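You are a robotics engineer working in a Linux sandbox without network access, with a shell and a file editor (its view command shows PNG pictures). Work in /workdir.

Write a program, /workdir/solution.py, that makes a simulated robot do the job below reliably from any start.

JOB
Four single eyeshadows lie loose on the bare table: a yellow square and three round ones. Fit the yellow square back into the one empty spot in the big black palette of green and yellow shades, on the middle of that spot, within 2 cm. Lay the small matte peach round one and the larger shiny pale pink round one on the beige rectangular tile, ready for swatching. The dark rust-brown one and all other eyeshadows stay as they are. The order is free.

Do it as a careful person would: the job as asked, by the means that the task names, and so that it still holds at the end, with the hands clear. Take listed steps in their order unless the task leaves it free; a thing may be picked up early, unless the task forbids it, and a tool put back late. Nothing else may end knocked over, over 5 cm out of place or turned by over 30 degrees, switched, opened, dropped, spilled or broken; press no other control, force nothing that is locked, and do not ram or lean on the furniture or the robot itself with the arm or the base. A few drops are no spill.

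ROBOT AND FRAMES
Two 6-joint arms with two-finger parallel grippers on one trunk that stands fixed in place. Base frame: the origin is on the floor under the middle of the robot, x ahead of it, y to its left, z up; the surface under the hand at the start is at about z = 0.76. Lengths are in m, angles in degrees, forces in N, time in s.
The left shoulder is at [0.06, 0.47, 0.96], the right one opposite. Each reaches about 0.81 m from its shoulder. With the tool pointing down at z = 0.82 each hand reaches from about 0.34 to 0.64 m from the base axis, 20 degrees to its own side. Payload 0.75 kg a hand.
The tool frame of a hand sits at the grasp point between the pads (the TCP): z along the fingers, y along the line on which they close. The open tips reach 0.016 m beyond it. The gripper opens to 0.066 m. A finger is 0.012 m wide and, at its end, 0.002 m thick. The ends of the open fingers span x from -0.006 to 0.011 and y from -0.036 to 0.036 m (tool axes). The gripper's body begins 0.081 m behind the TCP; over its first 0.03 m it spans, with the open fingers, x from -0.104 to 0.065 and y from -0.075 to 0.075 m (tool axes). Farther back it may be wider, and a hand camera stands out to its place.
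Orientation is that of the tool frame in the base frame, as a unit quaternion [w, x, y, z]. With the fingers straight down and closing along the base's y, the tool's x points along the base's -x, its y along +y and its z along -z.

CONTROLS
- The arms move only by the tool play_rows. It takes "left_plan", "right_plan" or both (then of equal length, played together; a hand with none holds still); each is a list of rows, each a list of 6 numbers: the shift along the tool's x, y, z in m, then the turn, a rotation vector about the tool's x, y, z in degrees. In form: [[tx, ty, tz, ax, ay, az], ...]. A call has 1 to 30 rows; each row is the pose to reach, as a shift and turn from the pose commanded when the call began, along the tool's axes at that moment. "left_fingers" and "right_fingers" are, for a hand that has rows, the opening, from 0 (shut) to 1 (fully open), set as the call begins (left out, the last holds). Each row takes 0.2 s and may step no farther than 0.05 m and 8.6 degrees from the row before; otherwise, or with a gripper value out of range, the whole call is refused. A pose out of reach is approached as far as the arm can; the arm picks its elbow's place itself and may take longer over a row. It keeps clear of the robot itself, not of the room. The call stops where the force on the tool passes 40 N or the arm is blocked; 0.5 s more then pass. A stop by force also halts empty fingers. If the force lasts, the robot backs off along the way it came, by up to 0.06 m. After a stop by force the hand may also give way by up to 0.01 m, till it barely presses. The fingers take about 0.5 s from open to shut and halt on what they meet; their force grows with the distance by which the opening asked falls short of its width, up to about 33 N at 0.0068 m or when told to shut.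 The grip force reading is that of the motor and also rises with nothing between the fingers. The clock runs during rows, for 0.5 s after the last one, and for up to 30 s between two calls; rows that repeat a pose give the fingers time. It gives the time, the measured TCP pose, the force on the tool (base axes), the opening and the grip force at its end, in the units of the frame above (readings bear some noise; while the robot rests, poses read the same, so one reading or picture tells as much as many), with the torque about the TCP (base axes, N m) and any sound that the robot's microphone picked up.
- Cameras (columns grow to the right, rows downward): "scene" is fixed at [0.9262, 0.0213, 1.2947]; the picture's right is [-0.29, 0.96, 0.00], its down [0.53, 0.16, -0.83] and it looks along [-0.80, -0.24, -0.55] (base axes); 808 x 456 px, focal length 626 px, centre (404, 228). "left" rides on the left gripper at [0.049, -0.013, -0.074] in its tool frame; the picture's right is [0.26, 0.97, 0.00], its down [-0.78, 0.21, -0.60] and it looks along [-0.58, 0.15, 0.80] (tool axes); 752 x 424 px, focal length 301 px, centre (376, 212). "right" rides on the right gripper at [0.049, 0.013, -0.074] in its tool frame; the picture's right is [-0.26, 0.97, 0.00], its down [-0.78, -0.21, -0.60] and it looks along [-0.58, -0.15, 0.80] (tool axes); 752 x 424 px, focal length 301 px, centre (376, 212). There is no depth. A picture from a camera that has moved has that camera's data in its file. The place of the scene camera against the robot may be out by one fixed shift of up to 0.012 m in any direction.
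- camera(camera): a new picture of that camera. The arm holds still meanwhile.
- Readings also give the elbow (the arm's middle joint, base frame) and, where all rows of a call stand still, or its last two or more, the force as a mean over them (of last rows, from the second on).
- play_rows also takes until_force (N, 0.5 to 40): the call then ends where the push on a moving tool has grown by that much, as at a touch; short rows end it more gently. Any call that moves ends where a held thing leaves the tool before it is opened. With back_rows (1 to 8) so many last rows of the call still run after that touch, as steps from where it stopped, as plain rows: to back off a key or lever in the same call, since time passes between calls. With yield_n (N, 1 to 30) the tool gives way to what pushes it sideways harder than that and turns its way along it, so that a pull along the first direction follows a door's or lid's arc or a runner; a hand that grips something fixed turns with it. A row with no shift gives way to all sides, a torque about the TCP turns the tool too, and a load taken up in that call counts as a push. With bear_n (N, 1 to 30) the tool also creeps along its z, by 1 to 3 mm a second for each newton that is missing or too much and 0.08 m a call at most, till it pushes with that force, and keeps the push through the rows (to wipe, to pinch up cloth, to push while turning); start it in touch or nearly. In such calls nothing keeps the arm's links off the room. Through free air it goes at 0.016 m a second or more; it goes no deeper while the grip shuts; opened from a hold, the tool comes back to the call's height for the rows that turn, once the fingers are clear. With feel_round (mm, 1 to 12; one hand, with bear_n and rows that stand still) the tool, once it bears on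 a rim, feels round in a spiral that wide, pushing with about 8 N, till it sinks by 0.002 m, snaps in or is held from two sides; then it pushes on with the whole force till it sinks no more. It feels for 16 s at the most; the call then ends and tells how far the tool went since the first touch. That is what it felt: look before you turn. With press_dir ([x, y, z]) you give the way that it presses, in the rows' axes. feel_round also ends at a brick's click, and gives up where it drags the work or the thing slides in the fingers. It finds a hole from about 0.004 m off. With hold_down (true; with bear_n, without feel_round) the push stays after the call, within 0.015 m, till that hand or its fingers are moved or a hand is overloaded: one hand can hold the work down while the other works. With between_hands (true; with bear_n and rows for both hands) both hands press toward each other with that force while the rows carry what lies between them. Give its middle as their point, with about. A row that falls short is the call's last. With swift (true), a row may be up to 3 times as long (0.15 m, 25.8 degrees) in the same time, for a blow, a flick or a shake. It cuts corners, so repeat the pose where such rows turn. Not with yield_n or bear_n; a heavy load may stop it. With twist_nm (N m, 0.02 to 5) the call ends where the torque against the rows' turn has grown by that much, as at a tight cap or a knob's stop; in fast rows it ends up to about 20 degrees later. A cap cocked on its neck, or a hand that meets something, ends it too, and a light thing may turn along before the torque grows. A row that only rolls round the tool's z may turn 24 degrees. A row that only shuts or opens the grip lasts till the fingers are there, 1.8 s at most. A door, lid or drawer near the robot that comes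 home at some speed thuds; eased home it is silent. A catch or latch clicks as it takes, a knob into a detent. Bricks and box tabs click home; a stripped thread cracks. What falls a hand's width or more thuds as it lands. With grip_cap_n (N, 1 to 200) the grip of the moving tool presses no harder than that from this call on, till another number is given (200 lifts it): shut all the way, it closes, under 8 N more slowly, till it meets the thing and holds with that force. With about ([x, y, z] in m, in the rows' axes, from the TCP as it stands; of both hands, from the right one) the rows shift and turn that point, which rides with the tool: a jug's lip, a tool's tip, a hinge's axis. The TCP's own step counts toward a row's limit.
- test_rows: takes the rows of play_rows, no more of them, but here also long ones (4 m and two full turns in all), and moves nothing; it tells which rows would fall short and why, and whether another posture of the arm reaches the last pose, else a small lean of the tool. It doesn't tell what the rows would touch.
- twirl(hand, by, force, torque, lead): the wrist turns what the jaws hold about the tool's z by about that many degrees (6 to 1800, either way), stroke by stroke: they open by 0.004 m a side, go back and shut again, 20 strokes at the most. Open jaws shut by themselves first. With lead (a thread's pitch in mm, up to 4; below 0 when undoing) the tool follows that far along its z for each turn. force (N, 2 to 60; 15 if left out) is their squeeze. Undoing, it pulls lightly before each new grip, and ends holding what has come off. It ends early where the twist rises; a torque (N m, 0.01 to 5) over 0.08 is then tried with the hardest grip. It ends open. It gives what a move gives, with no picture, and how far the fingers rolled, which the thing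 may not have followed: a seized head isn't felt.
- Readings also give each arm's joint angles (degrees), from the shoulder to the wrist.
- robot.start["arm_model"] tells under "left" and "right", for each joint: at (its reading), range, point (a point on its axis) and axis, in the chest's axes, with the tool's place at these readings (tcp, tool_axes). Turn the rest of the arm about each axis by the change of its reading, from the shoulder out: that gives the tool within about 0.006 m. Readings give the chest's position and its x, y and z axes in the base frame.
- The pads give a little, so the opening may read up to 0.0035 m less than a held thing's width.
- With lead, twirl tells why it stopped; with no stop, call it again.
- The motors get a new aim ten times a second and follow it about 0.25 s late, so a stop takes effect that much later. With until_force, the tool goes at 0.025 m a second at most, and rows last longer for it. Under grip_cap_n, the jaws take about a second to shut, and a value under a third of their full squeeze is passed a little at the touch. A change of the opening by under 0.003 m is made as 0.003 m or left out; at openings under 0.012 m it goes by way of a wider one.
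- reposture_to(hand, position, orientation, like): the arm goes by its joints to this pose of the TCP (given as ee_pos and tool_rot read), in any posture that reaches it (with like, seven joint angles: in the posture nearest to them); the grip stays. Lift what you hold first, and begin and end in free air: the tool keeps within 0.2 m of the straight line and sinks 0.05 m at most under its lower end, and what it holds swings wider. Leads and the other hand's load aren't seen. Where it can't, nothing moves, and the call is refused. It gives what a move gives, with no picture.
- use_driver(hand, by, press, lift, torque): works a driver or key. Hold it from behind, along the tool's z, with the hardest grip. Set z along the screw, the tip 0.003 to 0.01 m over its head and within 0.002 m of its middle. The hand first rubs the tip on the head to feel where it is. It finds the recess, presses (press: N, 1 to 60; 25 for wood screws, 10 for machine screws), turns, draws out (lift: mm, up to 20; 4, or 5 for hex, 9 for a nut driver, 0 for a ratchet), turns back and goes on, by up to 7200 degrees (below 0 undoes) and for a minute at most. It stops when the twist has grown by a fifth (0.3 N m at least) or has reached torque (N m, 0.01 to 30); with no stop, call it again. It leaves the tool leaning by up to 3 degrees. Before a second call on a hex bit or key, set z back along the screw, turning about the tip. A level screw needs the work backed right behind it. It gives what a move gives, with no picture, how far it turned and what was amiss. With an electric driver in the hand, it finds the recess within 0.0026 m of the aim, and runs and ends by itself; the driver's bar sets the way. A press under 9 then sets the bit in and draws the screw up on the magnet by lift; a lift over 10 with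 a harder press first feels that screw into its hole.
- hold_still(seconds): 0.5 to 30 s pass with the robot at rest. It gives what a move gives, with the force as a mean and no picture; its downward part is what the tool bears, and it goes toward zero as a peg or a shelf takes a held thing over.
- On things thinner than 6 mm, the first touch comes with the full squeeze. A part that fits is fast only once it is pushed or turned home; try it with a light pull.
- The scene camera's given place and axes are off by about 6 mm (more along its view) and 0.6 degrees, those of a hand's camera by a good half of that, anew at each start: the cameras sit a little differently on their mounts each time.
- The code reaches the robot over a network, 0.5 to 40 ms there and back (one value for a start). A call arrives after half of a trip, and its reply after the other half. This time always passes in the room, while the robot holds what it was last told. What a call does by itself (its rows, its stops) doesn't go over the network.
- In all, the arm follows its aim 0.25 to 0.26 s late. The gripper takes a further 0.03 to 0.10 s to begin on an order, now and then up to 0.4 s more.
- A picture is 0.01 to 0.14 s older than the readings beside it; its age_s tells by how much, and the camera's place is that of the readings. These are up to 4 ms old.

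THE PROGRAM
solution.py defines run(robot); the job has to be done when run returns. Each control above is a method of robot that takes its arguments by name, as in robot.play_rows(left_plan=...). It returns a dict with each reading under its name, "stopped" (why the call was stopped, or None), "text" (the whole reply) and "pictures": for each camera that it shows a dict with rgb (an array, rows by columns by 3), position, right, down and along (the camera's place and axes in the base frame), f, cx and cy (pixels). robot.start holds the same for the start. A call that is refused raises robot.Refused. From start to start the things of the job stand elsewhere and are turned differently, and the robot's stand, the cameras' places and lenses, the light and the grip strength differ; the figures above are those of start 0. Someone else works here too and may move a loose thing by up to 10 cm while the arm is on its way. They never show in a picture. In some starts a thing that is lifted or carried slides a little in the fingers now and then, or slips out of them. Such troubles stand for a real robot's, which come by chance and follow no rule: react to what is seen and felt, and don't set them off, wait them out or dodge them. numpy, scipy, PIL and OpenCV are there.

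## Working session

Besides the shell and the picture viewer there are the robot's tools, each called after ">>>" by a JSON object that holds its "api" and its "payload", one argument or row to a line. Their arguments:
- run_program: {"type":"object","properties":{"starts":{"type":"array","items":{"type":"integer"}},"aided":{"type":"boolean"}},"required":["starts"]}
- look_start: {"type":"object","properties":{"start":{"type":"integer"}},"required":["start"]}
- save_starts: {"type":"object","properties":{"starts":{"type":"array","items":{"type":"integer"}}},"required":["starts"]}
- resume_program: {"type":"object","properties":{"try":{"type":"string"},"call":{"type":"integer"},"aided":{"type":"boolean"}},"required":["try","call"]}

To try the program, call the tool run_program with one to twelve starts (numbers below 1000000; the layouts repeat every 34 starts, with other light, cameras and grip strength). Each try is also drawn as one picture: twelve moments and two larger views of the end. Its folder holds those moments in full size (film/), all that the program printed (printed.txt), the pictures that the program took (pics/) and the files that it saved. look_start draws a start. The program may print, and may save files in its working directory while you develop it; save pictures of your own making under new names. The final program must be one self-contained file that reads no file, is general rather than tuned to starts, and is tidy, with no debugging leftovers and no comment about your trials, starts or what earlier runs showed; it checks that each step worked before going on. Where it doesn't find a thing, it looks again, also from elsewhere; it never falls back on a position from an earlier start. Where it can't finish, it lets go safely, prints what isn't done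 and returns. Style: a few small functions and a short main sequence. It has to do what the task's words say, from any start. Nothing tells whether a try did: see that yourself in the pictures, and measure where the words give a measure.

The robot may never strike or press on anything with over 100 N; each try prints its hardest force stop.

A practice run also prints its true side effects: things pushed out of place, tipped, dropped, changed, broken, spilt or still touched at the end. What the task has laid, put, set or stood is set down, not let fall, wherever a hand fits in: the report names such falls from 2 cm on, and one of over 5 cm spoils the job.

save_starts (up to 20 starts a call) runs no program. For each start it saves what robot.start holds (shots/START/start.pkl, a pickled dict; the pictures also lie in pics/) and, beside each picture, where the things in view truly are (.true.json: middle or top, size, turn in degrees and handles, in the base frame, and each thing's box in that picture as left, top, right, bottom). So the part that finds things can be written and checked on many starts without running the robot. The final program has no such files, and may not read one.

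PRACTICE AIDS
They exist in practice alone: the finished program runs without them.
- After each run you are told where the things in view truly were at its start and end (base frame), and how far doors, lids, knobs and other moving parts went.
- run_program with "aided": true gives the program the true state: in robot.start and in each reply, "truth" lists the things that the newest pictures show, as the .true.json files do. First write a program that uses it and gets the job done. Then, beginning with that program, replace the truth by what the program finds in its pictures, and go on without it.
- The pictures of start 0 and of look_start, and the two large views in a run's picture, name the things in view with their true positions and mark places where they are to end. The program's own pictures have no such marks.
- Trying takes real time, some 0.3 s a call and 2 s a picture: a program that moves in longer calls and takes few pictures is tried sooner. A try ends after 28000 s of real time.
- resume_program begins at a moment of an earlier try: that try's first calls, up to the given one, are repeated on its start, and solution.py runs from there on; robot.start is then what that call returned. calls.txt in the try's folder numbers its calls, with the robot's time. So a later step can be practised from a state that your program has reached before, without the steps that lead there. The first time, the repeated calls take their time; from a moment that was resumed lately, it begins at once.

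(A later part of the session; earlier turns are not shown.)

>>> {"api": "run_program", "payload": {
  "starts": [116,117,118,119,120,121,122,123,124,125,126,127]
}}

```text
start 116: the program ran to its end; ended at 162 s after 109 calls; force stops 0; side effects: none; picture: runs/021_start116/film.png
truly, at the start (base frame, m): square light lemon matte eyeshadow middle [0.3, -0.142, 0.762], turned 119.0 degrees; gap among the yellow eyeshadows top [0.531, -0.2, 0.764], turned -90.0 degrees; round peach matte eyeshadow middle [0.445, 0.037, 0.762], turned -123.0 degrees; swatch tile middle [0.366, -0.034, 0.763], turned 180.0 degrees; round salmon metallic eyeshadow middle [0.365, -0.113, 0.762], turned 78.0 degrees; round scarlet matte eyeshadow middle [0.521, 0.076, 0.779], turned -90.0 degrees; round apricot matte eyeshadow middle [0.527, 0.105, 0.782], turned -90.0 degrees; round apricot satin eyeshadow middle [0.523, 0.134, 0.785], turned -90.0 degrees; square brick satin eyeshadow middle [0.521, 0.05, 0.776], turned -91.0 degrees; round olive shimmer eyeshadow middle [0.504, -0.303, 0.766], turned -90.0 degrees; square dusty raspberry satin eyeshadow middle [0.524, 0.17, 0.788], turned -90.0 degrees; round olive satin eyeshadow middle [0.507, -0.277, 0.766], turned -90.0 degrees; round khaki glitter eyeshadow middle [0.531, -0.304, 0.766], turned -90.0 degrees; square rosewood shimmer eyeshadow middle [0.549, 0.075, 0.779], turned -91.0 degrees; square apricot matte eyeshadow middle [0.557, 0.101, 0.782], turned -91.0 degrees; round brick satin eyeshadow middle [0.547, 0.048, 0.776], turned -90.0 degrees
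truly, at the end (base frame, m): square light lemon matte eyeshadow middle [0.532, -0.195, 0.766], turned 88.0 degrees; gap among the yellow eyeshadows top [0.531, -0.2, 0.764], turned -90.0 degrees; round peach matte eyeshadow middle [0.366, -0.053, 0.769], turned -135.0 degrees; swatch tile middle [0.366, -0.034, 0.763], turned 180.0 degrees; round salmon metallic eyeshadow middle [0.368, -0.014, 0.769], turned 88.0 degrees; rubber stamp middle [0.415, 0.58, 0.799], turned -90.0 degrees; recipe board middle [0.32, 0.63, 0.761], turned -90.0 degrees; release button of the pan lifter middle [0.515, -0.55, 0.88], slid to -0.0 (shut 0.0, open 0.01); face cloth middle [0.327, -0.727, 0.763], its own corners [[0.224, -0.62, 0.763], [0.219, -0.824, 0.763], [0.424, -0.83, 0.763], [0.429, -0.627, 0.764]], 100% lying open; magnetic pan lifter middle [0.515, -0.55, 0.822], turned -90.0 degrees; kitchen scale tare button middle [0.504, 0.58, 0.779], slid to -0.0 (shut 0.0, open 0.002); lifter stand middle [0.515, -0.55, 0.782], turned -90.0 degrees; shader brush middle [0.525, -0.702, 0.784], turned 0.0 degrees; brush rest middle [0.525, -0.715, 0.773], turned -90.0 degrees; blending brush middle [0.525, -0.728, 0.784], turned 0.0 degrees; mixing dish middle [0.525, 0.485, 0.775], turned -90.0 degrees
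truly, parts that move: release button of the pan lifter slides from 0 (shut) to 10 (open) mm: -0 at the start, -0 to -0 on the way, -0 at the end; kitchen scale tare button slides from 0 (shut) to 2 (open) mm: -0 at the start, -0 to -0 on the way, -0 at the end; shuttle of the pan press slides from 0 (shut) to 60 (open) mm: 60 at the start, 60 to 60 on the way, 60 at the end; nine-pan palette spine turns from 0 (shut) to 90 (open) degrees: -0 at the start, -0 to -0 on the way, -0 at the end
Setback: the pan is not where it was
Done.

start 117: the program ran to its end; ended at 225 s after 156 calls; force stops 0; side effects: none; picture: runs/021_start117/film.png
truly, at the start (base frame, m): square light lemon matte eyeshadow middle [0.364, -0.297, 0.762], turned 144.0 degrees; gap among the yellow eyeshadows top [0.531, -0.3, 0.764], turned -90.0 degrees; round peach matte eyeshadow middle [0.353, -0.01, 0.762], turned -16.0 degrees; swatch tile middle [0.334, -0.129, 0.763], turned -166.0 degrees; round salmon metallic eyeshadow middle [0.362, -0.257, 0.762], turned -135.0 degrees; round scarlet matte eyeshadow middle [0.521, -0.023, 0.779], turned -90.0 degrees; round apricot satin eyeshadow middle [0.523, 0.034, 0.785], turned -90.0 degrees; round apricot matte eyeshadow middle [0.527, 0.005, 0.782], turned -90.0 degrees; square brick satin eyeshadow middle [0.521, -0.05, 0.776], turned -91.0 degrees; square dusty raspberry satin eyeshadow middle [0.524, 0.07, 0.788], turned -90.0 degrees; square rosewood shimmer eyeshadow middle [0.549, -0.025, 0.779], turned -91.0 degrees; round brick satin eyeshadow middle [0.547, -0.052, 0.776], turned -90.0 degrees; square apricot matte eyeshadow middle [0.557, 0.001, 0.782], turned -91.0 degrees; round deep watermelon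 pink matte eyeshadow middle [0.557, 0.036, 0.785], turned -90.0 degrees; round burgundy metallic eyeshadow middle [0.551, 0.07, 0.788], turned -90.0 degrees; round dusty rust matte eyeshadow middle [0.31, -0.21, 0.762], turned -90.0 degrees
truly, at the end (base frame, m): square light lemon matte eyeshadow middle [0.531, -0.295, 0.766], turned 89.0 degrees; gap among the yellow eyeshadows top [0.531, -0.3, 0.764], turned -90.0 degrees; round peach matte eyeshadow middle [0.34, -0.148, 0.769], turned -2.0 degrees; swatch tile middle [0.334, -0.129, 0.763], turned -166.0 degrees; round salmon metallic eyeshadow middle [0.33, -0.11, 0.769], turned -117.0 degrees; release button of the pan lifter middle [0.515, -0.65, 0.88], slid to -0.0 (shut 0.0, open 0.01); recipe board middle [0.32, 0.53, 0.761], turned -90.0 degrees; magnetic pan lifter middle [0.515, -0.65, 0.822], turned -90.0 degrees; rubber stamp middle [0.415, 0.48, 0.799], turned -90.0 degrees; lifter stand middle [0.515, -0.65, 0.782], turned -90.0 degrees; face cloth middle [0.327, -0.827, 0.763], its own corners [[0.224, -0.72, 0.763], [0.219, -0.924, 0.763], [0.424, -0.93, 0.763], [0.43, -0.727, 0.764]], 100% lying open; kitchen scale tare button middle [0.504, 0.48, 0.779], slid to -0.0 (shut 0.0, open 0.002); nine-pan palette middle [0.535, -0.555, 0.765], turned -180.0 degrees; shader brush middle [0.525, -0.802, 0.784], turned 0.0 degrees; kitchen scale middle [0.59, 0.535, 0.769], turned -90.0 degrees; brush rest middle [0.525, -0.815, 0.773], turned -90.0 degrees
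truly, parts that move: kitchen scale tare button slides from 0 (shut) to 2 (open) mm: -0 at the start, -0 to -0 on the way, -0 at the end; nine-pan palette spine turns from 0 (shut) to 90 (open) degrees: -0 at the start, -0 to -0 on the way, -0 at the end; release button of the pan lifter slides from 0 (shut) to 10 (open) mm: -0 at the start, -0 to -0 on the way, -0 at the end
Setback: stopped in row 4 (right hand): the held thing left the tool; the commanded pose is now the measured one
Setback: the pan was not gripped
Setback: stopped in row 5 (right hand): the held thing left the tool; the commanded pose is now the measured one
Done.

start 118: the program ran to its end; ended at 142 s after 100 calls; force stops 0; side effects: none; picture: runs/021_start118/film.png
truly, at the start (base frame, m): square light lemon matte eyeshadow middle [0.311, -0.297, 0.762], turned 148.0 degrees; gap among the yellow eyeshadows top [0.531, -0.3, 0.764], turned -90.0 degrees; round peach matte eyeshadow middle [0.331, -0.073, 0.762], turned 50.0 degrees; swatch tile middle [0.407, -0.068, 0.763], turned 165.0 degrees; round salmon metallic eyeshadow middle [0.387, -0.214, 0.762], turned 68.0 degrees; round dusty rust matte eyeshadow middle [0.31, -0.21, 0.762], turned -90.0 degrees; round scarlet matte eyeshadow middle [0.521, -0.023, 0.779], turned -90.0 degrees; square brick satin eyeshadow middle [0.521, -0.05, 0.776], turned -91.0 degrees; round apricot matte eyeshadow middle [0.527, 0.005, 0.782], turned -90.0 degrees; round apricot satin eyeshadow middle [0.523, 0.034, 0.785], turned -90.0 degrees; square dusty raspberry satin eyeshadow middle [0.524, 0.07, 0.788], turned -90.0 degrees; square rosewood shimmer eyeshadow middle [0.549, -0.025, 0.779], turned -91.0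 degrees; round brick satin eyeshadow middle [0.547, -0.052, 0.776], turned -90.0 degrees; square apricot matte eyeshadow middle [0.557, 0.001, 0.782], turned -91.0 degrees; round deep watermelon pink matte eyeshadow middle [0.557, 0.036, 0.785], turned -90.0 degrees; round burgundy metallic eyeshadow middle [0.551, 0.07, 0.788], turned -90.0 degrees
truly, at the end (base frame, m): square light lemon matte eyeshadow middle [0.532, -0.294, 0.766], turned 90.0 degrees; gap among the yellow eyeshadows top [0.531, -0.3, 0.764], turned -90.0 degrees; round peach matte eyeshadow middle [0.403, -0.086, 0.769], turned 43.0 degrees; swatch tile middle [0.407, -0.068, 0.763], turned 165.0 degrees; round salmon metallic eyeshadow middle [0.415, -0.048, 0.769], turned 81.0 degrees; release button of the pan lifter middle [0.515, -0.65, 0.88], slid to -0.0 (shut 0.0, open 0.01); magnetic pan lifter middle [0.515, -0.65, 0.822], turned -90.0 degrees; lifter stand middle [0.515, -0.65, 0.782], turned -90.0 degrees; face cloth middle [0.327, -0.827, 0.763], its own corners [[0.224, -0.72, 0.763], [0.219, -0.924, 0.763], [0.424, -0.93, 0.763], [0.43, -0.727, 0.764]], 100% lying open; kitchen scale tare button middle [0.504, 0.48, 0.779], slid to -0.0 (shut 0.0, open 0.002); nine-pan palette middle [0.535, -0.555, 0.765], turned -180.0 degrees; shader brush middle [0.525, -0.802, 0.784], turned 0.0 degrees; kitchen scale middle [0.59, 0.535, 0.769], turned -90.0 degrees; round olive shimmer eyeshadow middle [0.504, -0.403, 0.766], turned -90.0 degrees; brush rest middle [0.525, -0.815, 0.773], turned -90.0 degrees; nine-pan palette spine middle [0.595, -0.555, 0.761], turned to -0.0 degrees (shut 0.0, open 90.0)
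truly, parts that move: release button of the pan lifter slides from 0 (shut) to 10 (open) mm: -0 at the start, -0 to -0 on the way, -0 at the end; kitchen scale tare button slides from 0 (shut) to 2 (open) mm: -0 at the start, -0 to -0 on the way, -0 at the end; nine-pan palette spine turns from 0 (shut) to 90 (open) degrees: -0 at the start, -0 to -0 on the way, -0 at the end
Done.

start 119: the program ran to its end; ended at 137 s after 97 calls; force stops 0; side effects: none; picture: runs/021_start119/film.png
truly, at the start (base frame, m): square light lemon matte eyeshadow middle [0.404, -0.222, 0.762], turned -56.0 degrees; gap among the yellow eyeshadows top [0.531, -0.3, 0.764], turned -90.0 degrees; round peach matte eyeshadow middle [0.338, -0.044, 0.762], turned -111.0 degrees; swatch tile middle [0.301, -0.131, 0.763], turned 146.0 degrees; round salmon metallic eyeshadow middle [0.288, -0.276, 0.762], turned -3.0 degrees; round dusty rust matte eyeshadow middle [0.31, -0.21, 0.762], turned -90.0 degrees; round scarlet matte eyeshadow middle [0.521, -0.023, 0.779], turned -90.0 degrees; round apricot satin eyeshadow middle [0.523, 0.034, 0.785], turned -90.0 degrees; round apricot matte eyeshadow middle [0.527, 0.005, 0.782], turned -90.0 degrees; square brick satin eyeshadow middle [0.521, -0.05, 0.776], turned -91.0 degrees; square dusty raspberry satin eyeshadow middle [0.524, 0.07, 0.788], turned -90.0 degrees; square rosewood shimmer eyeshadow middle [0.549, -0.025, 0.779], turned -91.0 degrees; round brick satin eyeshadow middle [0.547, -0.052, 0.776], turned -90.0 degrees; square apricot matte eyeshadow middle [0.557, 0.001, 0.782], turned -91.0 degrees; round burgundy metallic eyeshadow middle [0.551, 0.07, 0.788], turned -90.0 degrees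; round deep watermelon pink matte eyeshadow middle [0.557, 0.036, 0.785], turned -90.0 degrees
truly, at the end (base frame, m): square light lemon matte eyeshadow middle [0.53, -0.295, 0.766], turned -92.0 degrees; gap among the yellow eyeshadows top [0.531, -0.3, 0.764], turned -90.0 degrees; round peach matte eyeshadow middle [0.288, -0.153, 0.769], turned -113.0 degrees; swatch tile middle [0.301, -0.131, 0.763], turned 146.0 degrees; round salmon metallic eyeshadow middle [0.31, -0.118, 0.769], turned 12.0 degrees; release button of the pan lifter middle [0.515, -0.65, 0.88], slid to -0.0 (shut 0.0, open 0.01); magnetic pan lifter middle [0.515, -0.65, 0.822], turned -90.0 degrees; rubber stamp middle [0.415, 0.48, 0.799], turned -90.0 degrees; lifter stand middle [0.515, -0.65, 0.782], turned -90.0 degrees; face cloth middle [0.327, -0.827, 0.763], its own corners [[0.224, -0.72, 0.763], [0.219, -0.924, 0.763], [0.424, -0.93, 0.763], [0.43, -0.727, 0.764]], 100% lying open; nine-pan palette middle [0.535, -0.555, 0.765], turned -180.0 degrees; shader brush middle [0.525, -0.802, 0.784], turned 0.0 degrees; kitchen scale middle [0.59, 0.535, 0.769], turned -90.0 degrees; brush rest middle [0.525, -0.815, 0.773], turned -90.0 degrees; round olive shimmer eyeshadow middle [0.504, -0.403, 0.766], turned -90.0 degrees; nine-pan palette spine middle [0.595, -0.555, 0.761], turned to -0.0 degrees (shut 0.0, open 90.0)
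truly, parts that move: release button of the pan lifter slides from 0 (shut) to 10 (open) mm: -0 at the start, -0 to -0 on the way, -0 at the end; nine-pan palette spine turns from 0 (shut) to 90 (open) degrees: -0 at the start, -0 to -0 on the way, -0 at the end
Done.

start 120: the program ran to its end; ended at 159 s after 111 calls; force stops 0; side effects: none; picture: runs/021_start120/film.png
truly, at the start (base frame, m): square light lemon matte eyeshadow middle [0.364, -0.228, 0.762], turned 37.0 degrees; gap among the yellow eyeshadows top [0.531, -0.3, 0.764], turned -90.0 degrees; round peach matte eyeshadow middle [0.414, 0.023, 0.762], turned -79.0 degrees; swatch tile middle [0.315, -0.112, 0.763], turned -120.0 degrees; round salmon metallic eyeshadow middle [0.358, -0.319, 0.762], turned 73.0 degrees; round dusty rust matte eyeshadow middle [0.31, -0.21, 0.762], turned -90.0 degrees; round apricot satin eyeshadow middle [0.523, 0.034, 0.785], turned -90.0 degrees; round scarlet matte eyeshadow middle [0.521, -0.024, 0.779], turned -90.0 degrees; round apricot matte eyeshadow middle [0.527, 0.005, 0.782], turned -90.0 degrees; square brick satin eyeshadow middle [0.521, -0.05, 0.776], turned -91.0 degrees; square dusty raspberry satin eyeshadow middle [0.524, 0.07, 0.788], turned -90.0 degrees; square rosewood shimmer eyeshadow middle [0.549, -0.025, 0.779], turned -91.0 degrees; round burgundy metallic eyeshadow middle [0.551, 0.07, 0.788], turned -90.0 degrees; round brick satin eyeshadow middle [0.547, -0.052, 0.776], turned -90.0 degrees; square apricot matte eyeshadow middle [0.557, 0.001, 0.782], turned -91.0 degrees; round deep watermelon pink matte eyeshadow middle [0.557, 0.035, 0.785], turned -90.0 degrees
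truly, at the end (base frame, m): square light lemon matte eyeshadow middle [0.53, -0.296, 0.766], turned 0.0 degrees; gap among the yellow eyeshadows top [0.531, -0.3, 0.764], turned -90.0 degrees; round peach matte eyeshadow middle [0.334, -0.123, 0.769], turned -82.0 degrees; swatch tile middle [0.315, -0.112, 0.763], turned -120.0 degrees; round salmon metallic eyeshadow middle [0.298, -0.102, 0.769], turned 117.0 degrees; release button of the pan lifter middle [0.515, -0.65, 0.88], slid to -0.0 (shut 0.0, open 0.01); recipe board middle [0.32, 0.53, 0.761], turned -90.0 degrees; rubber stamp middle [0.415, 0.48, 0.799], turned -90.0 degrees; magnetic pan lifter middle [0.515, -0.65, 0.822], turned -90.0 degrees; lifter stand middle [0.515, -0.65, 0.782], turned -90.0 degrees; face cloth middle [0.327, -0.827, 0.763], its own corners [[0.224, -0.72, 0.763], [0.219, -0.924, 0.763], [0.424, -0.93, 0.763], [0.429, -0.727, 0.764]], 100% lying open; nine-pan palette middle [0.535, -0.555, 0.765], turned 180.0 degrees; shader brush middle [0.525, -0.802, 0.784], turned 0.0 degrees; kitchen scale middle [0.59, 0.535, 0.769], turned -90.0 degrees; round olive shimmer eyeshadow middle [0.504, -0.403, 0.766], turned -90.0 degrees; nine-pan palette spine middle [0.595, -0.555, 0.761], turned to -0.0 degrees (shut 0.0, open 90.0)
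truly, parts that move: nine-pan palette spine turns from 0 (shut) to 90 (open) degrees: -0 at the start, -0 to -0 on the way, -0 at the end; release button of the pan lifter slides from 0 (shut) to 10 (open) mm: -0 at the start, -0 to -0 on the way, -0 at the end
Setback: the pan is not where it was
Done.

start 121: the program ran to its end; ended at 191 s after 128 calls; force stops 0; side effects: none; picture: runs/021_start121/film.png
truly, at the start (base frame, m): square light lemon matte eyeshadow middle [0.404, -0.248, 0.762], turned 163.0 degrees; gap among the yellow eyeshadows top [0.531, -0.3, 0.764], turned -90.0 degrees; round peach matte eyeshadow middle [0.3, 0.038, 0.762], turned 146.0 degrees; swatch tile middle [0.311, -0.093, 0.763], turned 61.0 degrees; round salmon metallic eyeshadow middle [0.405, -0.383, 0.762], turned -175.0 degrees; round dusty rust matte eyeshadow middle [0.31, -0.21, 0.762], turned -90.0 degrees; round scarlet matte eyeshadow middle [0.521, -0.023, 0.779], turned -90.0 degrees; square brick satin eyeshadow middle [0.521, -0.05, 0.776], turned -91.0 degrees; round apricot satin eyeshadow middle [0.523, 0.034, 0.785], turned -90.0 degrees; round apricot matte eyeshadow middle [0.527, 0.005, 0.782], turned -90.0 degrees; square dusty raspberry satin eyeshadow middle [0.524, 0.07, 0.788], turned -90.0 degrees; square rosewood shimmer eyeshadow middle [0.549, -0.025, 0.779], turned -91.0 degrees; round brick satin eyeshadow middle [0.547, -0.052, 0.776], turned -90.0 degrees; square apricot matte eyeshadow middle [0.557, 0.001, 0.782], turned -91.0 degrees; round deep watermelon pink matte eyeshadow middle [0.557, 0.036, 0.785], turned -90.0 degrees; round burgundy metallic eyeshadow middle [0.551, 0.07, 0.788], turned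 -90.0 degrees
truly, at the end (base frame, m): square light lemon matte eyeshadow middle [0.531, -0.295, 0.766], turned 90.0 degrees; gap among the yellow eyeshadows top [0.531, -0.3, 0.764], turned -90.0 degrees; round peach matte eyeshadow middle [0.329, -0.102, 0.769], turned 135.0 degrees; swatch tile middle [0.311, -0.093, 0.763], turned 61.0 degrees; round salmon metallic eyeshadow middle [0.293, -0.085, 0.769], turned -145.0 degrees; release button of the pan lifter middle [0.515, -0.65, 0.88], slid to -0.0 (shut 0.0, open 0.01); magnetic pan lifter middle [0.515, -0.65, 0.822], turned -90.0 degrees; rubber stamp middle [0.415, 0.48, 0.799], turned -90.0 degrees; lifter stand middle [0.515, -0.65, 0.782], turned -90.0 degrees; nine-pan palette middle [0.535, -0.555, 0.765], turned -180.0 degrees; face cloth middle [0.327, -0.827, 0.763], its own corners [[0.224, -0.72, 0.763], [0.219, -0.924, 0.763], [0.424, -0.93, 0.763], [0.43, -0.727, 0.764]], 100% lying open; shader brush middle [0.525, -0.802, 0.784], turned 0.0 degrees; round olive shimmer eyeshadow middle [0.504, -0.403, 0.766], turned -90.0 degrees; kitchen scale middle [0.59, 0.535, 0.769], turned -90.0 degrees; nine-pan palette spine middle [0.595, -0.555, 0.761], turned to -0.0 degrees (shut 0.0, open 90.0); brush rest middle [0.525, -0.815, 0.773], turned -90.0 degrees
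truly, parts that move: nine-pan palette spine turns from 0 (shut) to 90 (open) degrees: -0 at the start, -0 to -0 on the way, -0 at the end; release button of the pan lifter slides from 0 (shut) to 10 (open) mm: -0 at the start, -0 to -0 on the way, -0 at the end
Setback: the pan is not where it was
Setback: the pan was not gripped
Done.

start 122: the program ran to its end; ended at 169 s after 113 calls; force stops 0; side effects: none; picture: runs/021_start122/film.png
truly, at the start (base frame, m): square light lemon matte eyeshadow middle [0.295, -0.336, 0.762], turned 77.0 degrees; gap among the yellow eyeshadows top [0.531, -0.3, 0.764], turned -90.0 degrees; round peach matte eyeshadow middle [0.458, 0.008, 0.762], turned 163.0 degrees; swatch tile middle [0.294, -0.11, 0.763], turned 88.0 degrees; round salmon metallic eyeshadow middle [0.391, -0.239, 0.762], turned -42.0 degrees; round dusty rust matte eyeshadow middle [0.31, -0.21, 0.762], turned -90.0 degrees; round scarlet matte eyeshadow middle [0.521, -0.024, 0.779], turned -90.0 degrees; square brick satin eyeshadow middle [0.521, -0.05, 0.776], turned -91.0 degrees; round apricot matte eyeshadow middle [0.527, 0.005, 0.782], turned -90.0 degrees; round apricot satin eyeshadow middle [0.523, 0.034, 0.785], turned -90.0 degrees; square dusty raspberry satin eyeshadow middle [0.524, 0.07, 0.788], turned -90.0 degrees; round brick satin eyeshadow middle [0.547, -0.052, 0.776], turned -90.0 degrees; square rosewood shimmer eyeshadow middle [0.549, -0.025, 0.779], turned -91.0 degrees; square apricot matte eyeshadow middle [0.557, 0.001, 0.782], turned -91.0 degrees; round deep watermelon pink matte eyeshadow middle [0.557, 0.035, 0.785], turned -90.0 degrees; round burgundy metallic eyeshadow middle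 [0.551, 0.07, 0.788], turned -90.0 degrees
truly, at the end (base frame, m): square light lemon matte eyeshadow middle [0.533, -0.293, 0.766], turned 90.0 degrees; gap among the yellow eyeshadows top [0.531, -0.3, 0.764], turned -90.0 degrees; round peach matte eyeshadow middle [0.312, -0.106, 0.769], turned 113.0 degrees; swatch tile middle [0.293, -0.11, 0.763], turned 88.0 degrees; round salmon metallic eyeshadow middle [0.274, -0.108, 0.769], turned -17.0 degrees; release button of the pan lifter middle [0.515, -0.65, 0.88], slid to -0.0 (shut 0.0, open 0.01); magnetic pan lifter middle [0.515, -0.65, 0.822], turned -90.0 degrees; lifter stand middle [0.515, -0.65, 0.782], turned -90.0 degrees; face cloth middle [0.327, -0.827, 0.763], its own corners [[0.224, -0.72, 0.763], [0.219, -0.924, 0.763], [0.424, -0.93, 0.763], [0.429, -0.727, 0.764]], 100% lying open; nine-pan palette middle [0.535, -0.555, 0.765], turned 180.0 degrees; shader brush middle [0.525, -0.802, 0.784], turned 0.0 degrees; brush rest middle [0.525, -0.815, 0.773], turned -90.0 degrees; round olive shimmer eyeshadow middle [0.504, -0.403, 0.766], turned -90.0 degrees; blending brush middle [0.525, -0.828, 0.784], turned 0.0 degrees; nine-pan palette spine middle [0.595, -0.555, 0.761], turned to -0.0 degrees (shut 0.0, open 90.0); round khaki glitter eyeshadow middle [0.531, -0.404, 0.766], turned -90.0 degrees
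truly, parts that move: nine-pan palette spine turns from 0 (shut) to 90 (open) degrees: -0 at the start, -0 to -0 on the way, -0 at the end; release button of the pan lifter slides from 0 (shut) to 10 (open) mm: -0 at the start, -0 to -0 on the way, -0 at the end
Setback: stopped in row 2 (left hand): the held thing left the tool; the commanded pose is now the measured one
Done.

start 123: the program ran to its end; ended at 189 s after 127 calls; force stops 0; side effects: none; picture: runs/021_start123/film.png
truly, at the start (base frame, m): square light lemon matte eyeshadow middle [0.306, -0.295, 0.762], turned 168.0 degrees; gap among the yellow eyeshadows top [0.531, -0.3, 0.764], turned -90.0 degrees; round peach matte eyeshadow middle [0.276, 0.013, 0.762], turned 174.0 degrees; swatch tile middle [0.421, -0.012, 0.763], turned -171.0 degrees; round salmon metallic eyeshadow middle [0.339, -0.275, 0.762], turned 165.0 degrees; round apricot satin eyeshadow middle [0.523, 0.034, 0.785], turned -90.0 degrees; round scarlet matte eyeshadow middle [0.521, -0.023, 0.779], turned -90.0 degrees; round apricot matte eyeshadow middle [0.527, 0.005, 0.782], turned -90.0 degrees; square brick satin eyeshadow middle [0.521, -0.05, 0.776], turned -91.0 degrees; square dusty raspberry satin eyeshadow middle [0.524, 0.07, 0.788], turned -90.0 degrees; square rosewood shimmer eyeshadow middle [0.549, -0.025, 0.779], turned -91.0 degrees; square apricot matte eyeshadow middle [0.557, 0.001, 0.782], turned -91.0 degrees; round brick satin eyeshadow middle [0.547, -0.052, 0.776], turned -90.0 degrees; round deep watermelon pink matte eyeshadow middle [0.557, 0.036, 0.785], turned -90.0 degrees; round burgundy metallic eyeshadow middle [0.551, 0.07, 0.788], turned -90.0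 degrees; round dusty rust matte eyeshadow middle [0.31, -0.21, 0.762], turned -90.0 degrees
truly, at the end (base frame, m): square light lemon matte eyeshadow middle [0.529, -0.293, 0.766], turned 91.0 degrees; gap among the yellow eyeshadows top [0.531, -0.3, 0.764], turned -90.0 degrees; round peach matte eyeshadow middle [0.424, -0.033, 0.769], turned -174.0 degrees; swatch tile middle [0.421, -0.012, 0.763], turned -171.0 degrees; round salmon metallic eyeshadow middle [0.418, 0.007, 0.769], turned -180.0 degrees; release button of the pan lifter middle [0.515, -0.65, 0.88], slid to -0.0 (shut 0.0, open 0.01); magnetic pan lifter middle [0.515, -0.65, 0.822], turned -90.0 degrees; lifter stand middle [0.515, -0.65, 0.782], turned -90.0 degrees; face cloth middle [0.327, -0.827, 0.763], its own corners [[0.224, -0.72, 0.763], [0.219, -0.924, 0.763], [0.424, -0.93, 0.763], [0.43, -0.727, 0.764]], 100% lying open; nine-pan palette middle [0.535, -0.555, 0.765], turned -180.0 degrees; shader brush middle [0.525, -0.802, 0.784], turned 0.0 degrees; brush rest middle [0.525, -0.815, 0.773], turned -90.0 degrees; round olive shimmer eyeshadow middle [0.504, -0.403, 0.766], turned -90.0 degrees; nine-pan palette spine middle [0.595, -0.555, 0.761], turned to -0.0 degrees (shut 0.0, open 90.0); round khaki glitter eyeshadow middle [0.531, -0.404, 0.766], turned -90.0 degrees; round olive satin eyeshadow middle [0.507, -0.376, 0.766], turned -90.0 degrees
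truly, parts that move: kitchen scale tare button slides from 0 (shut) to 2 (open) mm: -0 at the start, -0 to -0 on the way, -0 at the end; nine-pan palette spine turns from 0 (shut) to 90 (open) degrees: -0 at the start, -0 to -0 on the way, -0 at the end; release button of the pan lifter slides from 0 (shut) to 10 (open) mm: -0 at the start, -0 to -0 on the way, -0 at the end
Setback: stopped in row 11 (right hand): the held thing left the tool; the commanded pose is now the measured one
Setback: the pan is not where it was
Done.

start 124: the program ran to its end; ended at 228 s after 161 calls; force stops 1, the hardest at 40 N; side effects: none; picture: runs/021_start124/film.png
truly, at the start (base frame, m): square light lemon matte eyeshadow middle [0.403, -0.238, 0.762], turned 71.0 degrees; gap among the yellow eyeshadows top [0.581, -0.3, 0.764], turned -90.0 degrees; round peach matte eyeshadow middle [0.469, 0.071, 0.762], turned -28.0 degrees; swatch tile middle [0.348, -0.141, 0.763], turned 111.0 degrees; round salmon metallic eyeshadow middle [0.391, -0.278, 0.762], turned 117.0 degrees; round olive shimmer eyeshadow middle [0.554, -0.403, 0.766], turned -90.0 degrees; round olive satin eyeshadow middle [0.557, -0.377, 0.766], turned -90.0 degrees; square fern green matte eyeshadow middle [0.553, -0.35, 0.766], turned -90.0 degrees; round jade satin eyeshadow middle [0.563, -0.323, 0.766], turned -90.0 degrees; round mustard satin eyeshadow middle [0.553, -0.299, 0.766], turned -90.0 degrees; round khaki glitter eyeshadow middle [0.581, -0.404, 0.766], turned -90.0 degrees; round leaf green satin eyeshadow middle [0.58, -0.35, 0.766], turned -90.0 degrees; round dusty rust matte eyeshadow middle [0.36, -0.21, 0.762], turned -90.0 degrees; square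 moss matte eyeshadow middle [0.587, -0.376, 0.766], turned -81.0 degrees; round chartreuse shimmer eyeshadow middle [0.553, -0.272, 0.766], turned -90.0 degrees; round jade satin eyeshadow middle [0.59, -0.323, 0.766], turned -90.0 degrees
truly, at the end (base frame, m): square light lemon matte eyeshadow middle [0.58, -0.296, 0.766], turned 0.0 degrees; gap among the yellow eyeshadows top [0.581, -0.3, 0.764], turned -90.0 degrees; round peach matte eyeshadow middle [0.329, -0.15, 0.769], turned -61.0 degrees; swatch tile middle [0.348, -0.141, 0.763], turned 111.0 degrees; round salmon metallic eyeshadow middle [0.365, -0.136, 0.769], turned 133.0 degrees; recipe board middle [0.37, 0.53, 0.761], turned -90.0 degrees; release button of the pan lifter middle [0.565, -0.65, 0.88], slid to -0.0 (shut 0.0, open 0.01); rubber stamp middle [0.465, 0.48, 0.799], turned -90.0 degrees; magnetic pan lifter middle [0.565, -0.65, 0.822], turned -90.0 degrees; face cloth middle [0.377, -0.827, 0.763], its own corners [[0.274, -0.72, 0.763], [0.269, -0.924, 0.763], [0.474, -0.93, 0.763], [0.479, -0.727, 0.764]], 100% lying open; lifter stand middle [0.565, -0.65, 0.782], turned -90.0 degrees; nine-pan palette middle [0.585, -0.555, 0.765], turned 180.0 degrees; shader brush middle [0.575, -0.802, 0.784], turned 0.0 degrees; round olive shimmer eyeshadow middle [0.554, -0.403, 0.766], turned -90.0 degrees; brush rest middle [0.575, -0.815, 0.773], turned -90.0 degrees; blending brush middle [0.575, -0.828, 0.784], turned 0.0 degrees
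truly, parts that move: release button of the pan lifter slides from 0 (shut) to 10 (open) mm: -0 at the start, -0 to -0 on the way, -0 at the end; nine-pan palette spine turns from 0 (shut) to 90 (open) degrees: -0 at the start, -0 to -0 on the way, -0 at the end
Setback: stopped in row 1 (left hand): the force on the tool passed its limit at 40 N (the readings are from after the stop); the commanded pose is now the measured one
Setback: the pan is not where it was
Done.

start 125: the program ran to its end; ended at 214 s after 147 calls; force stops 0; side effects: none; picture: runs/021_start125/film.png
truly, at the start (base frame, m): square light lemon matte eyeshadow middle [0.435, -0.243, 0.762], turned -86.0 degrees; gap among the yellow eyeshadows top [0.531, -0.3, 0.764], turned -90.0 degrees; round peach matte eyeshadow middle [0.453, 0.049, 0.762], turned -154.0 degrees; swatch tile middle [0.327, -0.062, 0.763], turned 57.0 degrees; round salmon metallic eyeshadow middle [0.338, -0.325, 0.762], turned 4.0 degrees; round dusty rust matte eyeshadow middle [0.31, -0.21, 0.762], turned -90.0 degrees; square fern green matte eyeshadow middle [0.503, -0.35, 0.766], turned -90.0 degrees; round mustard satin eyeshadow middle [0.503, -0.298, 0.766], turned -90.0 degrees; round olive satin eyeshadow middle [0.507, -0.376, 0.766], turned -90.0 degrees; round olive shimmer eyeshadow middle [0.504, -0.403, 0.766], turned -90.0 degrees; round jade satin eyeshadow middle [0.513, -0.323, 0.766], turned -90.0 degrees; round chartreuse shimmer eyeshadow middle [0.503, -0.272, 0.766], turned -90.0 degrees; round leaf green satin eyeshadow middle [0.53, -0.349, 0.766], turned -90.0 degrees; round dusty ice mint satin eyeshadow middle [0.508, -0.245, 0.766], turned -90.0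 degrees; round khaki glitter eyeshadow middle [0.531, -0.404, 0.766], turned -90.0 degrees; square moss matte eyeshadow middle [0.537, -0.376, 0.766], turned -81.0 degrees
truly, at the end (base frame, m): square light lemon matte eyeshadow middle [0.531, -0.294, 0.766], turned -92.0 degrees; gap among the yellow eyeshadows top [0.531, -0.3, 0.764], turned -90.0 degrees; round peach matte eyeshadow middle [0.344, -0.073, 0.769], turned -172.0 degrees; swatch tile middle [0.327, -0.062, 0.763], turned 57.0 degrees; round salmon metallic eyeshadow middle [0.313, -0.049, 0.769], turned 23.0 degrees; release button of the pan lifter middle [0.515, -0.65, 0.88], slid to -0.0 (shut 0.0, open 0.01); recipe board middle [0.32, 0.53, 0.761], turned -90.0 degrees; rubber stamp middle [0.415, 0.48, 0.799], turned -90.0 degrees; magnetic pan lifter middle [0.515, -0.65, 0.822], turned -90.0 degrees; lifter stand middle [0.515, -0.65, 0.782], turned -90.0 degrees; face cloth middle [0.327, -0.827, 0.763], its own corners [[0.224, -0.72, 0.763], [0.219, -0.924, 0.763], [0.424, -0.93, 0.763], [0.43, -0.727, 0.764]], 100% lying open; nine-pan palette middle [0.535, -0.555, 0.765], turned -180.0 degrees; shader brush middle [0.525, -0.802, 0.784], turned 0.0 degrees; brush rest middle [0.525, -0.815, 0.773], turned -90.0 degrees; blending brush middle [0.525, -0.827, 0.784], turned 0.0 degrees; nine-pan palette spine middle [0.595, -0.555, 0.761], turned to -0.0 degrees (shut 0.0, open 90.0)
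truly, parts that move: nine-pan palette spine turns from 0 (shut) to 90 (open) degrees: -0 at the start, -0 to -0 on the way, -0 at the end; release button of the pan lifter slides from 0 (shut) to 10 (open) mm: -0 at the start, -0 to -0 on the way, -0 at the end
Setback: the pan is not where it was
Setback: stopped in row 3 (right hand): the held thing left the tool; the commanded pose is now the measured one
Setback: stopped in row 6 (right hand): the held thing left the tool; the commanded pose is now the measured one
Done.

start 126: the program ran to its end; ended at 174 s after 130 calls; force stops 0; side effects: none; picture: runs/021_start126/film.png
truly, at the start (base frame, m): square light lemon matte eyeshadow middle [0.416, -0.405, 0.762], turned 74.0 degrees; gap among the yellow eyeshadows top [0.531, -0.3, 0.764], turned -90.0 degrees; round peach matte eyeshadow middle [0.325, 0.056, 0.762], turned 97.0 degrees; swatch tile middle [0.418, -0.124, 0.763], turned -176.0 degrees; round salmon metallic eyeshadow middle [0.381, -0.252, 0.762], turned 47.0 degrees; round dusty rust matte eyeshadow middle [0.31, -0.21, 0.762], turned -90.0 degrees; round scarlet matte eyeshadow middle [0.521, -0.024, 0.779], turned -90.0 degrees; square brick satin eyeshadow middle [0.521, -0.05, 0.776], turned -91.0 degrees; round apricot matte eyeshadow middle [0.527, 0.005, 0.782], turned -90.0 degrees; round apricot satin eyeshadow middle [0.523, 0.034, 0.785], turned -90.0 degrees; square dusty raspberry satin eyeshadow middle [0.524, 0.07, 0.788], turned -90.0 degrees; square rosewood shimmer eyeshadow middle [0.549, -0.025, 0.779], turned -91.0 degrees; round brick satin eyeshadow middle [0.547, -0.052, 0.776], turned -90.0 degrees; square apricot matte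 eyeshadow middle [0.557, 0.001, 0.782], turned -91.0 degrees; round deep watermelon pink matte eyeshadow middle [0.557, 0.035, 0.785], turned -90.0 degrees; round burgundy metallic eyeshadow middle [0.551, 0.07, 0.788], turned -90.0 degrees
truly, at the end (base frame, m): square light lemon matte eyeshadow middle [0.533, -0.298, 0.766], turned 92.0 degrees; gap among the yellow eyeshadows top [0.531, -0.3, 0.764], turned -90.0 degrees; round peach matte eyeshadow middle [0.422, -0.143, 0.769], turned 79.0 degrees; swatch tile middle [0.419, -0.125, 0.763], turned -176.0 degrees; round salmon metallic eyeshadow middle [0.419, -0.104, 0.769], turned 58.0 degrees; release button of the pan lifter middle [0.515, -0.65, 0.88], slid to -0.0 (shut 0.0, open 0.01); rubber stamp middle [0.415, 0.48, 0.799], turned -90.0 degrees; magnetic pan lifter middle [0.515, -0.65, 0.822], turned -90.0 degrees; lifter stand middle [0.515, -0.65, 0.782], turned -90.0 degrees; face cloth middle [0.327, -0.827, 0.763], its own corners [[0.224, -0.72, 0.763], [0.219, -0.924, 0.763], [0.424, -0.93, 0.763], [0.429, -0.727, 0.764]], 100% lying open; nine-pan palette middle [0.535, -0.555, 0.765], turned 180.0 degrees; shader brush middle [0.525, -0.802, 0.784], turned 0.0 degrees; kitchen scale middle [0.59, 0.535, 0.769], turned -90.0 degrees; brush rest middle [0.525, -0.815, 0.773], turned -90.0 degrees; round olive shimmer eyeshadow middle [0.504, -0.403, 0.766], turned -90.0 degrees; nine-pan palette spine middle [0.595, -0.555, 0.761], turned to -0.0 degrees (shut 0.0, open 90.0)
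truly, parts that move: nine-pan palette spine turns from 0 (shut) to 90 (open) degrees: -0 at the start, -0 to -0 on the way, -0 at the end; release button of the pan lifter slides from 0 (shut) to 10 (open) mm: -0 at the start, -0 to -0 on the way, -0 at the end
Setback: the fingers did not come down beside the pan
Done.

start 127: the program ran to its end; ended at 179 s after 127 calls; force stops 0; side effects: none; picture: runs/021_start127/film.png
truly, at the start (base frame, m): square light lemon matte eyeshadow middle [0.395, -0.397, 0.762], turned -50.0 degrees; gap among the yellow eyeshadows top [0.531, -0.3, 0.764], turned -90.0 degrees; round peach matte eyeshadow middle [0.36, 0.077, 0.762], turned 6.0 degrees; swatch tile middle [0.329, -0.132, 0.763], turned 95.0 degrees; round salmon metallic eyeshadow middle [0.386, -0.303, 0.762], turned -177.0 degrees; round apricot satin eyeshadow middle [0.523, 0.034, 0.785], turned -90.0 degrees; round scarlet matte eyeshadow middle [0.521, -0.023, 0.779], turned -90.0 degrees; round apricot matte eyeshadow middle [0.527, 0.005, 0.782], turned -90.0 degrees; square brick satin eyeshadow middle [0.521, -0.05, 0.776], turned -91.0 degrees; square dusty raspberry satin eyeshadow middle [0.524, 0.07, 0.788], turned -90.0 degrees; square rosewood shimmer eyeshadow middle [0.549, -0.025, 0.779], turned -91.0 degrees; square apricot matte eyeshadow middle [0.557, 0.001, 0.782], turned -91.0 degrees; round deep watermelon pink matte eyeshadow middle [0.557, 0.036, 0.785], turned -90.0 degrees; round burgundy metallic eyeshadow middle [0.551, 0.07, 0.788], turned -90.0 degrees; round brick satin eyeshadow middle [0.547, -0.052, 0.776], turned -90.0 degrees; round dusty rust matte eyeshadow middle [0.31, -0.21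, 0.762], turned -90.0 degrees
truly, at the end (base frame, m): square light lemon matte eyeshadow middle [0.53, -0.294, 0.766], turned -84.0 degrees; gap among the yellow eyeshadows top [0.531, -0.3, 0.764], turned -90.0 degrees; round peach matte eyeshadow middle [0.307, -0.132, 0.769], turned -6.0 degrees; swatch tile middle [0.329, -0.132, 0.763], turned 95.0 degrees; round salmon metallic eyeshadow middle [0.349, -0.131, 0.769], turned -153.0 degrees; release button of the pan lifter middle [0.515, -0.65, 0.88], slid to -0.0 (shut 0.0, open 0.01); recipe board middle [0.32, 0.53, 0.761], turned -90.0 degrees; magnetic pan lifter middle [0.515, -0.65, 0.822], turned -90.0 degrees; rubber stamp middle [0.415, 0.48, 0.799], turned -90.0 degrees; lifter stand middle [0.515, -0.65, 0.782], turned -90.0 degrees; face cloth middle [0.327, -0.827, 0.763], its own corners [[0.224, -0.72, 0.763], [0.219, -0.924, 0.763], [0.424, -0.93, 0.763], [0.43, -0.727, 0.764]], 100% lying open; kitchen scale tare button middle [0.504, 0.48, 0.779], slid to -0.0 (shut 0.0, open 0.002); nine-pan palette middle [0.535, -0.555, 0.765], turned -180.0 degrees; shader brush middle [0.525, -0.802, 0.784], turned 0.0 degrees; kitchen scale middle [0.59, 0.535, 0.769], turned -90.0 degrees; round olive shimmer eyeshadow middle [0.504, -0.403, 0.766], turned -90.0 degrees
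truly, parts that move: release button of the pan lifter slides from 0 (shut) to 10 (open) mm: -0 at the start, -0 to -0 on the way, -0 at the end; kitchen scale tare button slides from 0 (shut) to 2 (open) mm: -0 at the start, -0 to -0 on the way, -0 at the end; nine-pan palette spine turns from 0 (shut) to 90 (open) degrees: -0 at the start, -0 to -0 on the way, -0 at the end
Setback: stopped in row 5 (right hand): the held thing left the tool; the commanded pose is now the measured one
Done.
```

View /workdir/runs/021_start124/film.png

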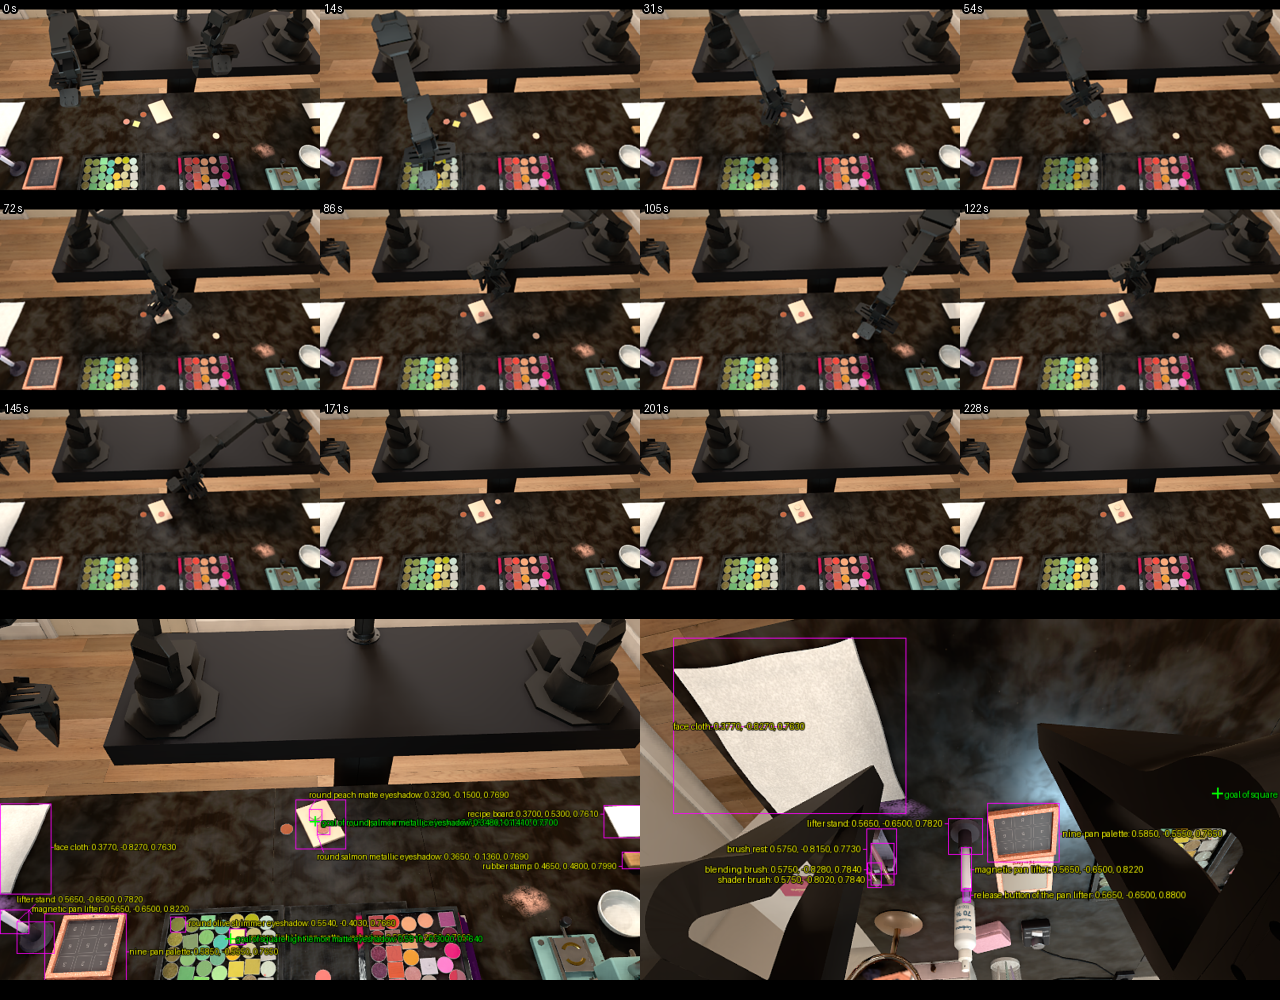

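```bash
cd /workdir && cp solution.py solution_clean_v4.py && cat src/main.py src/debug.py > solution.py
```

```text
(no output)
```

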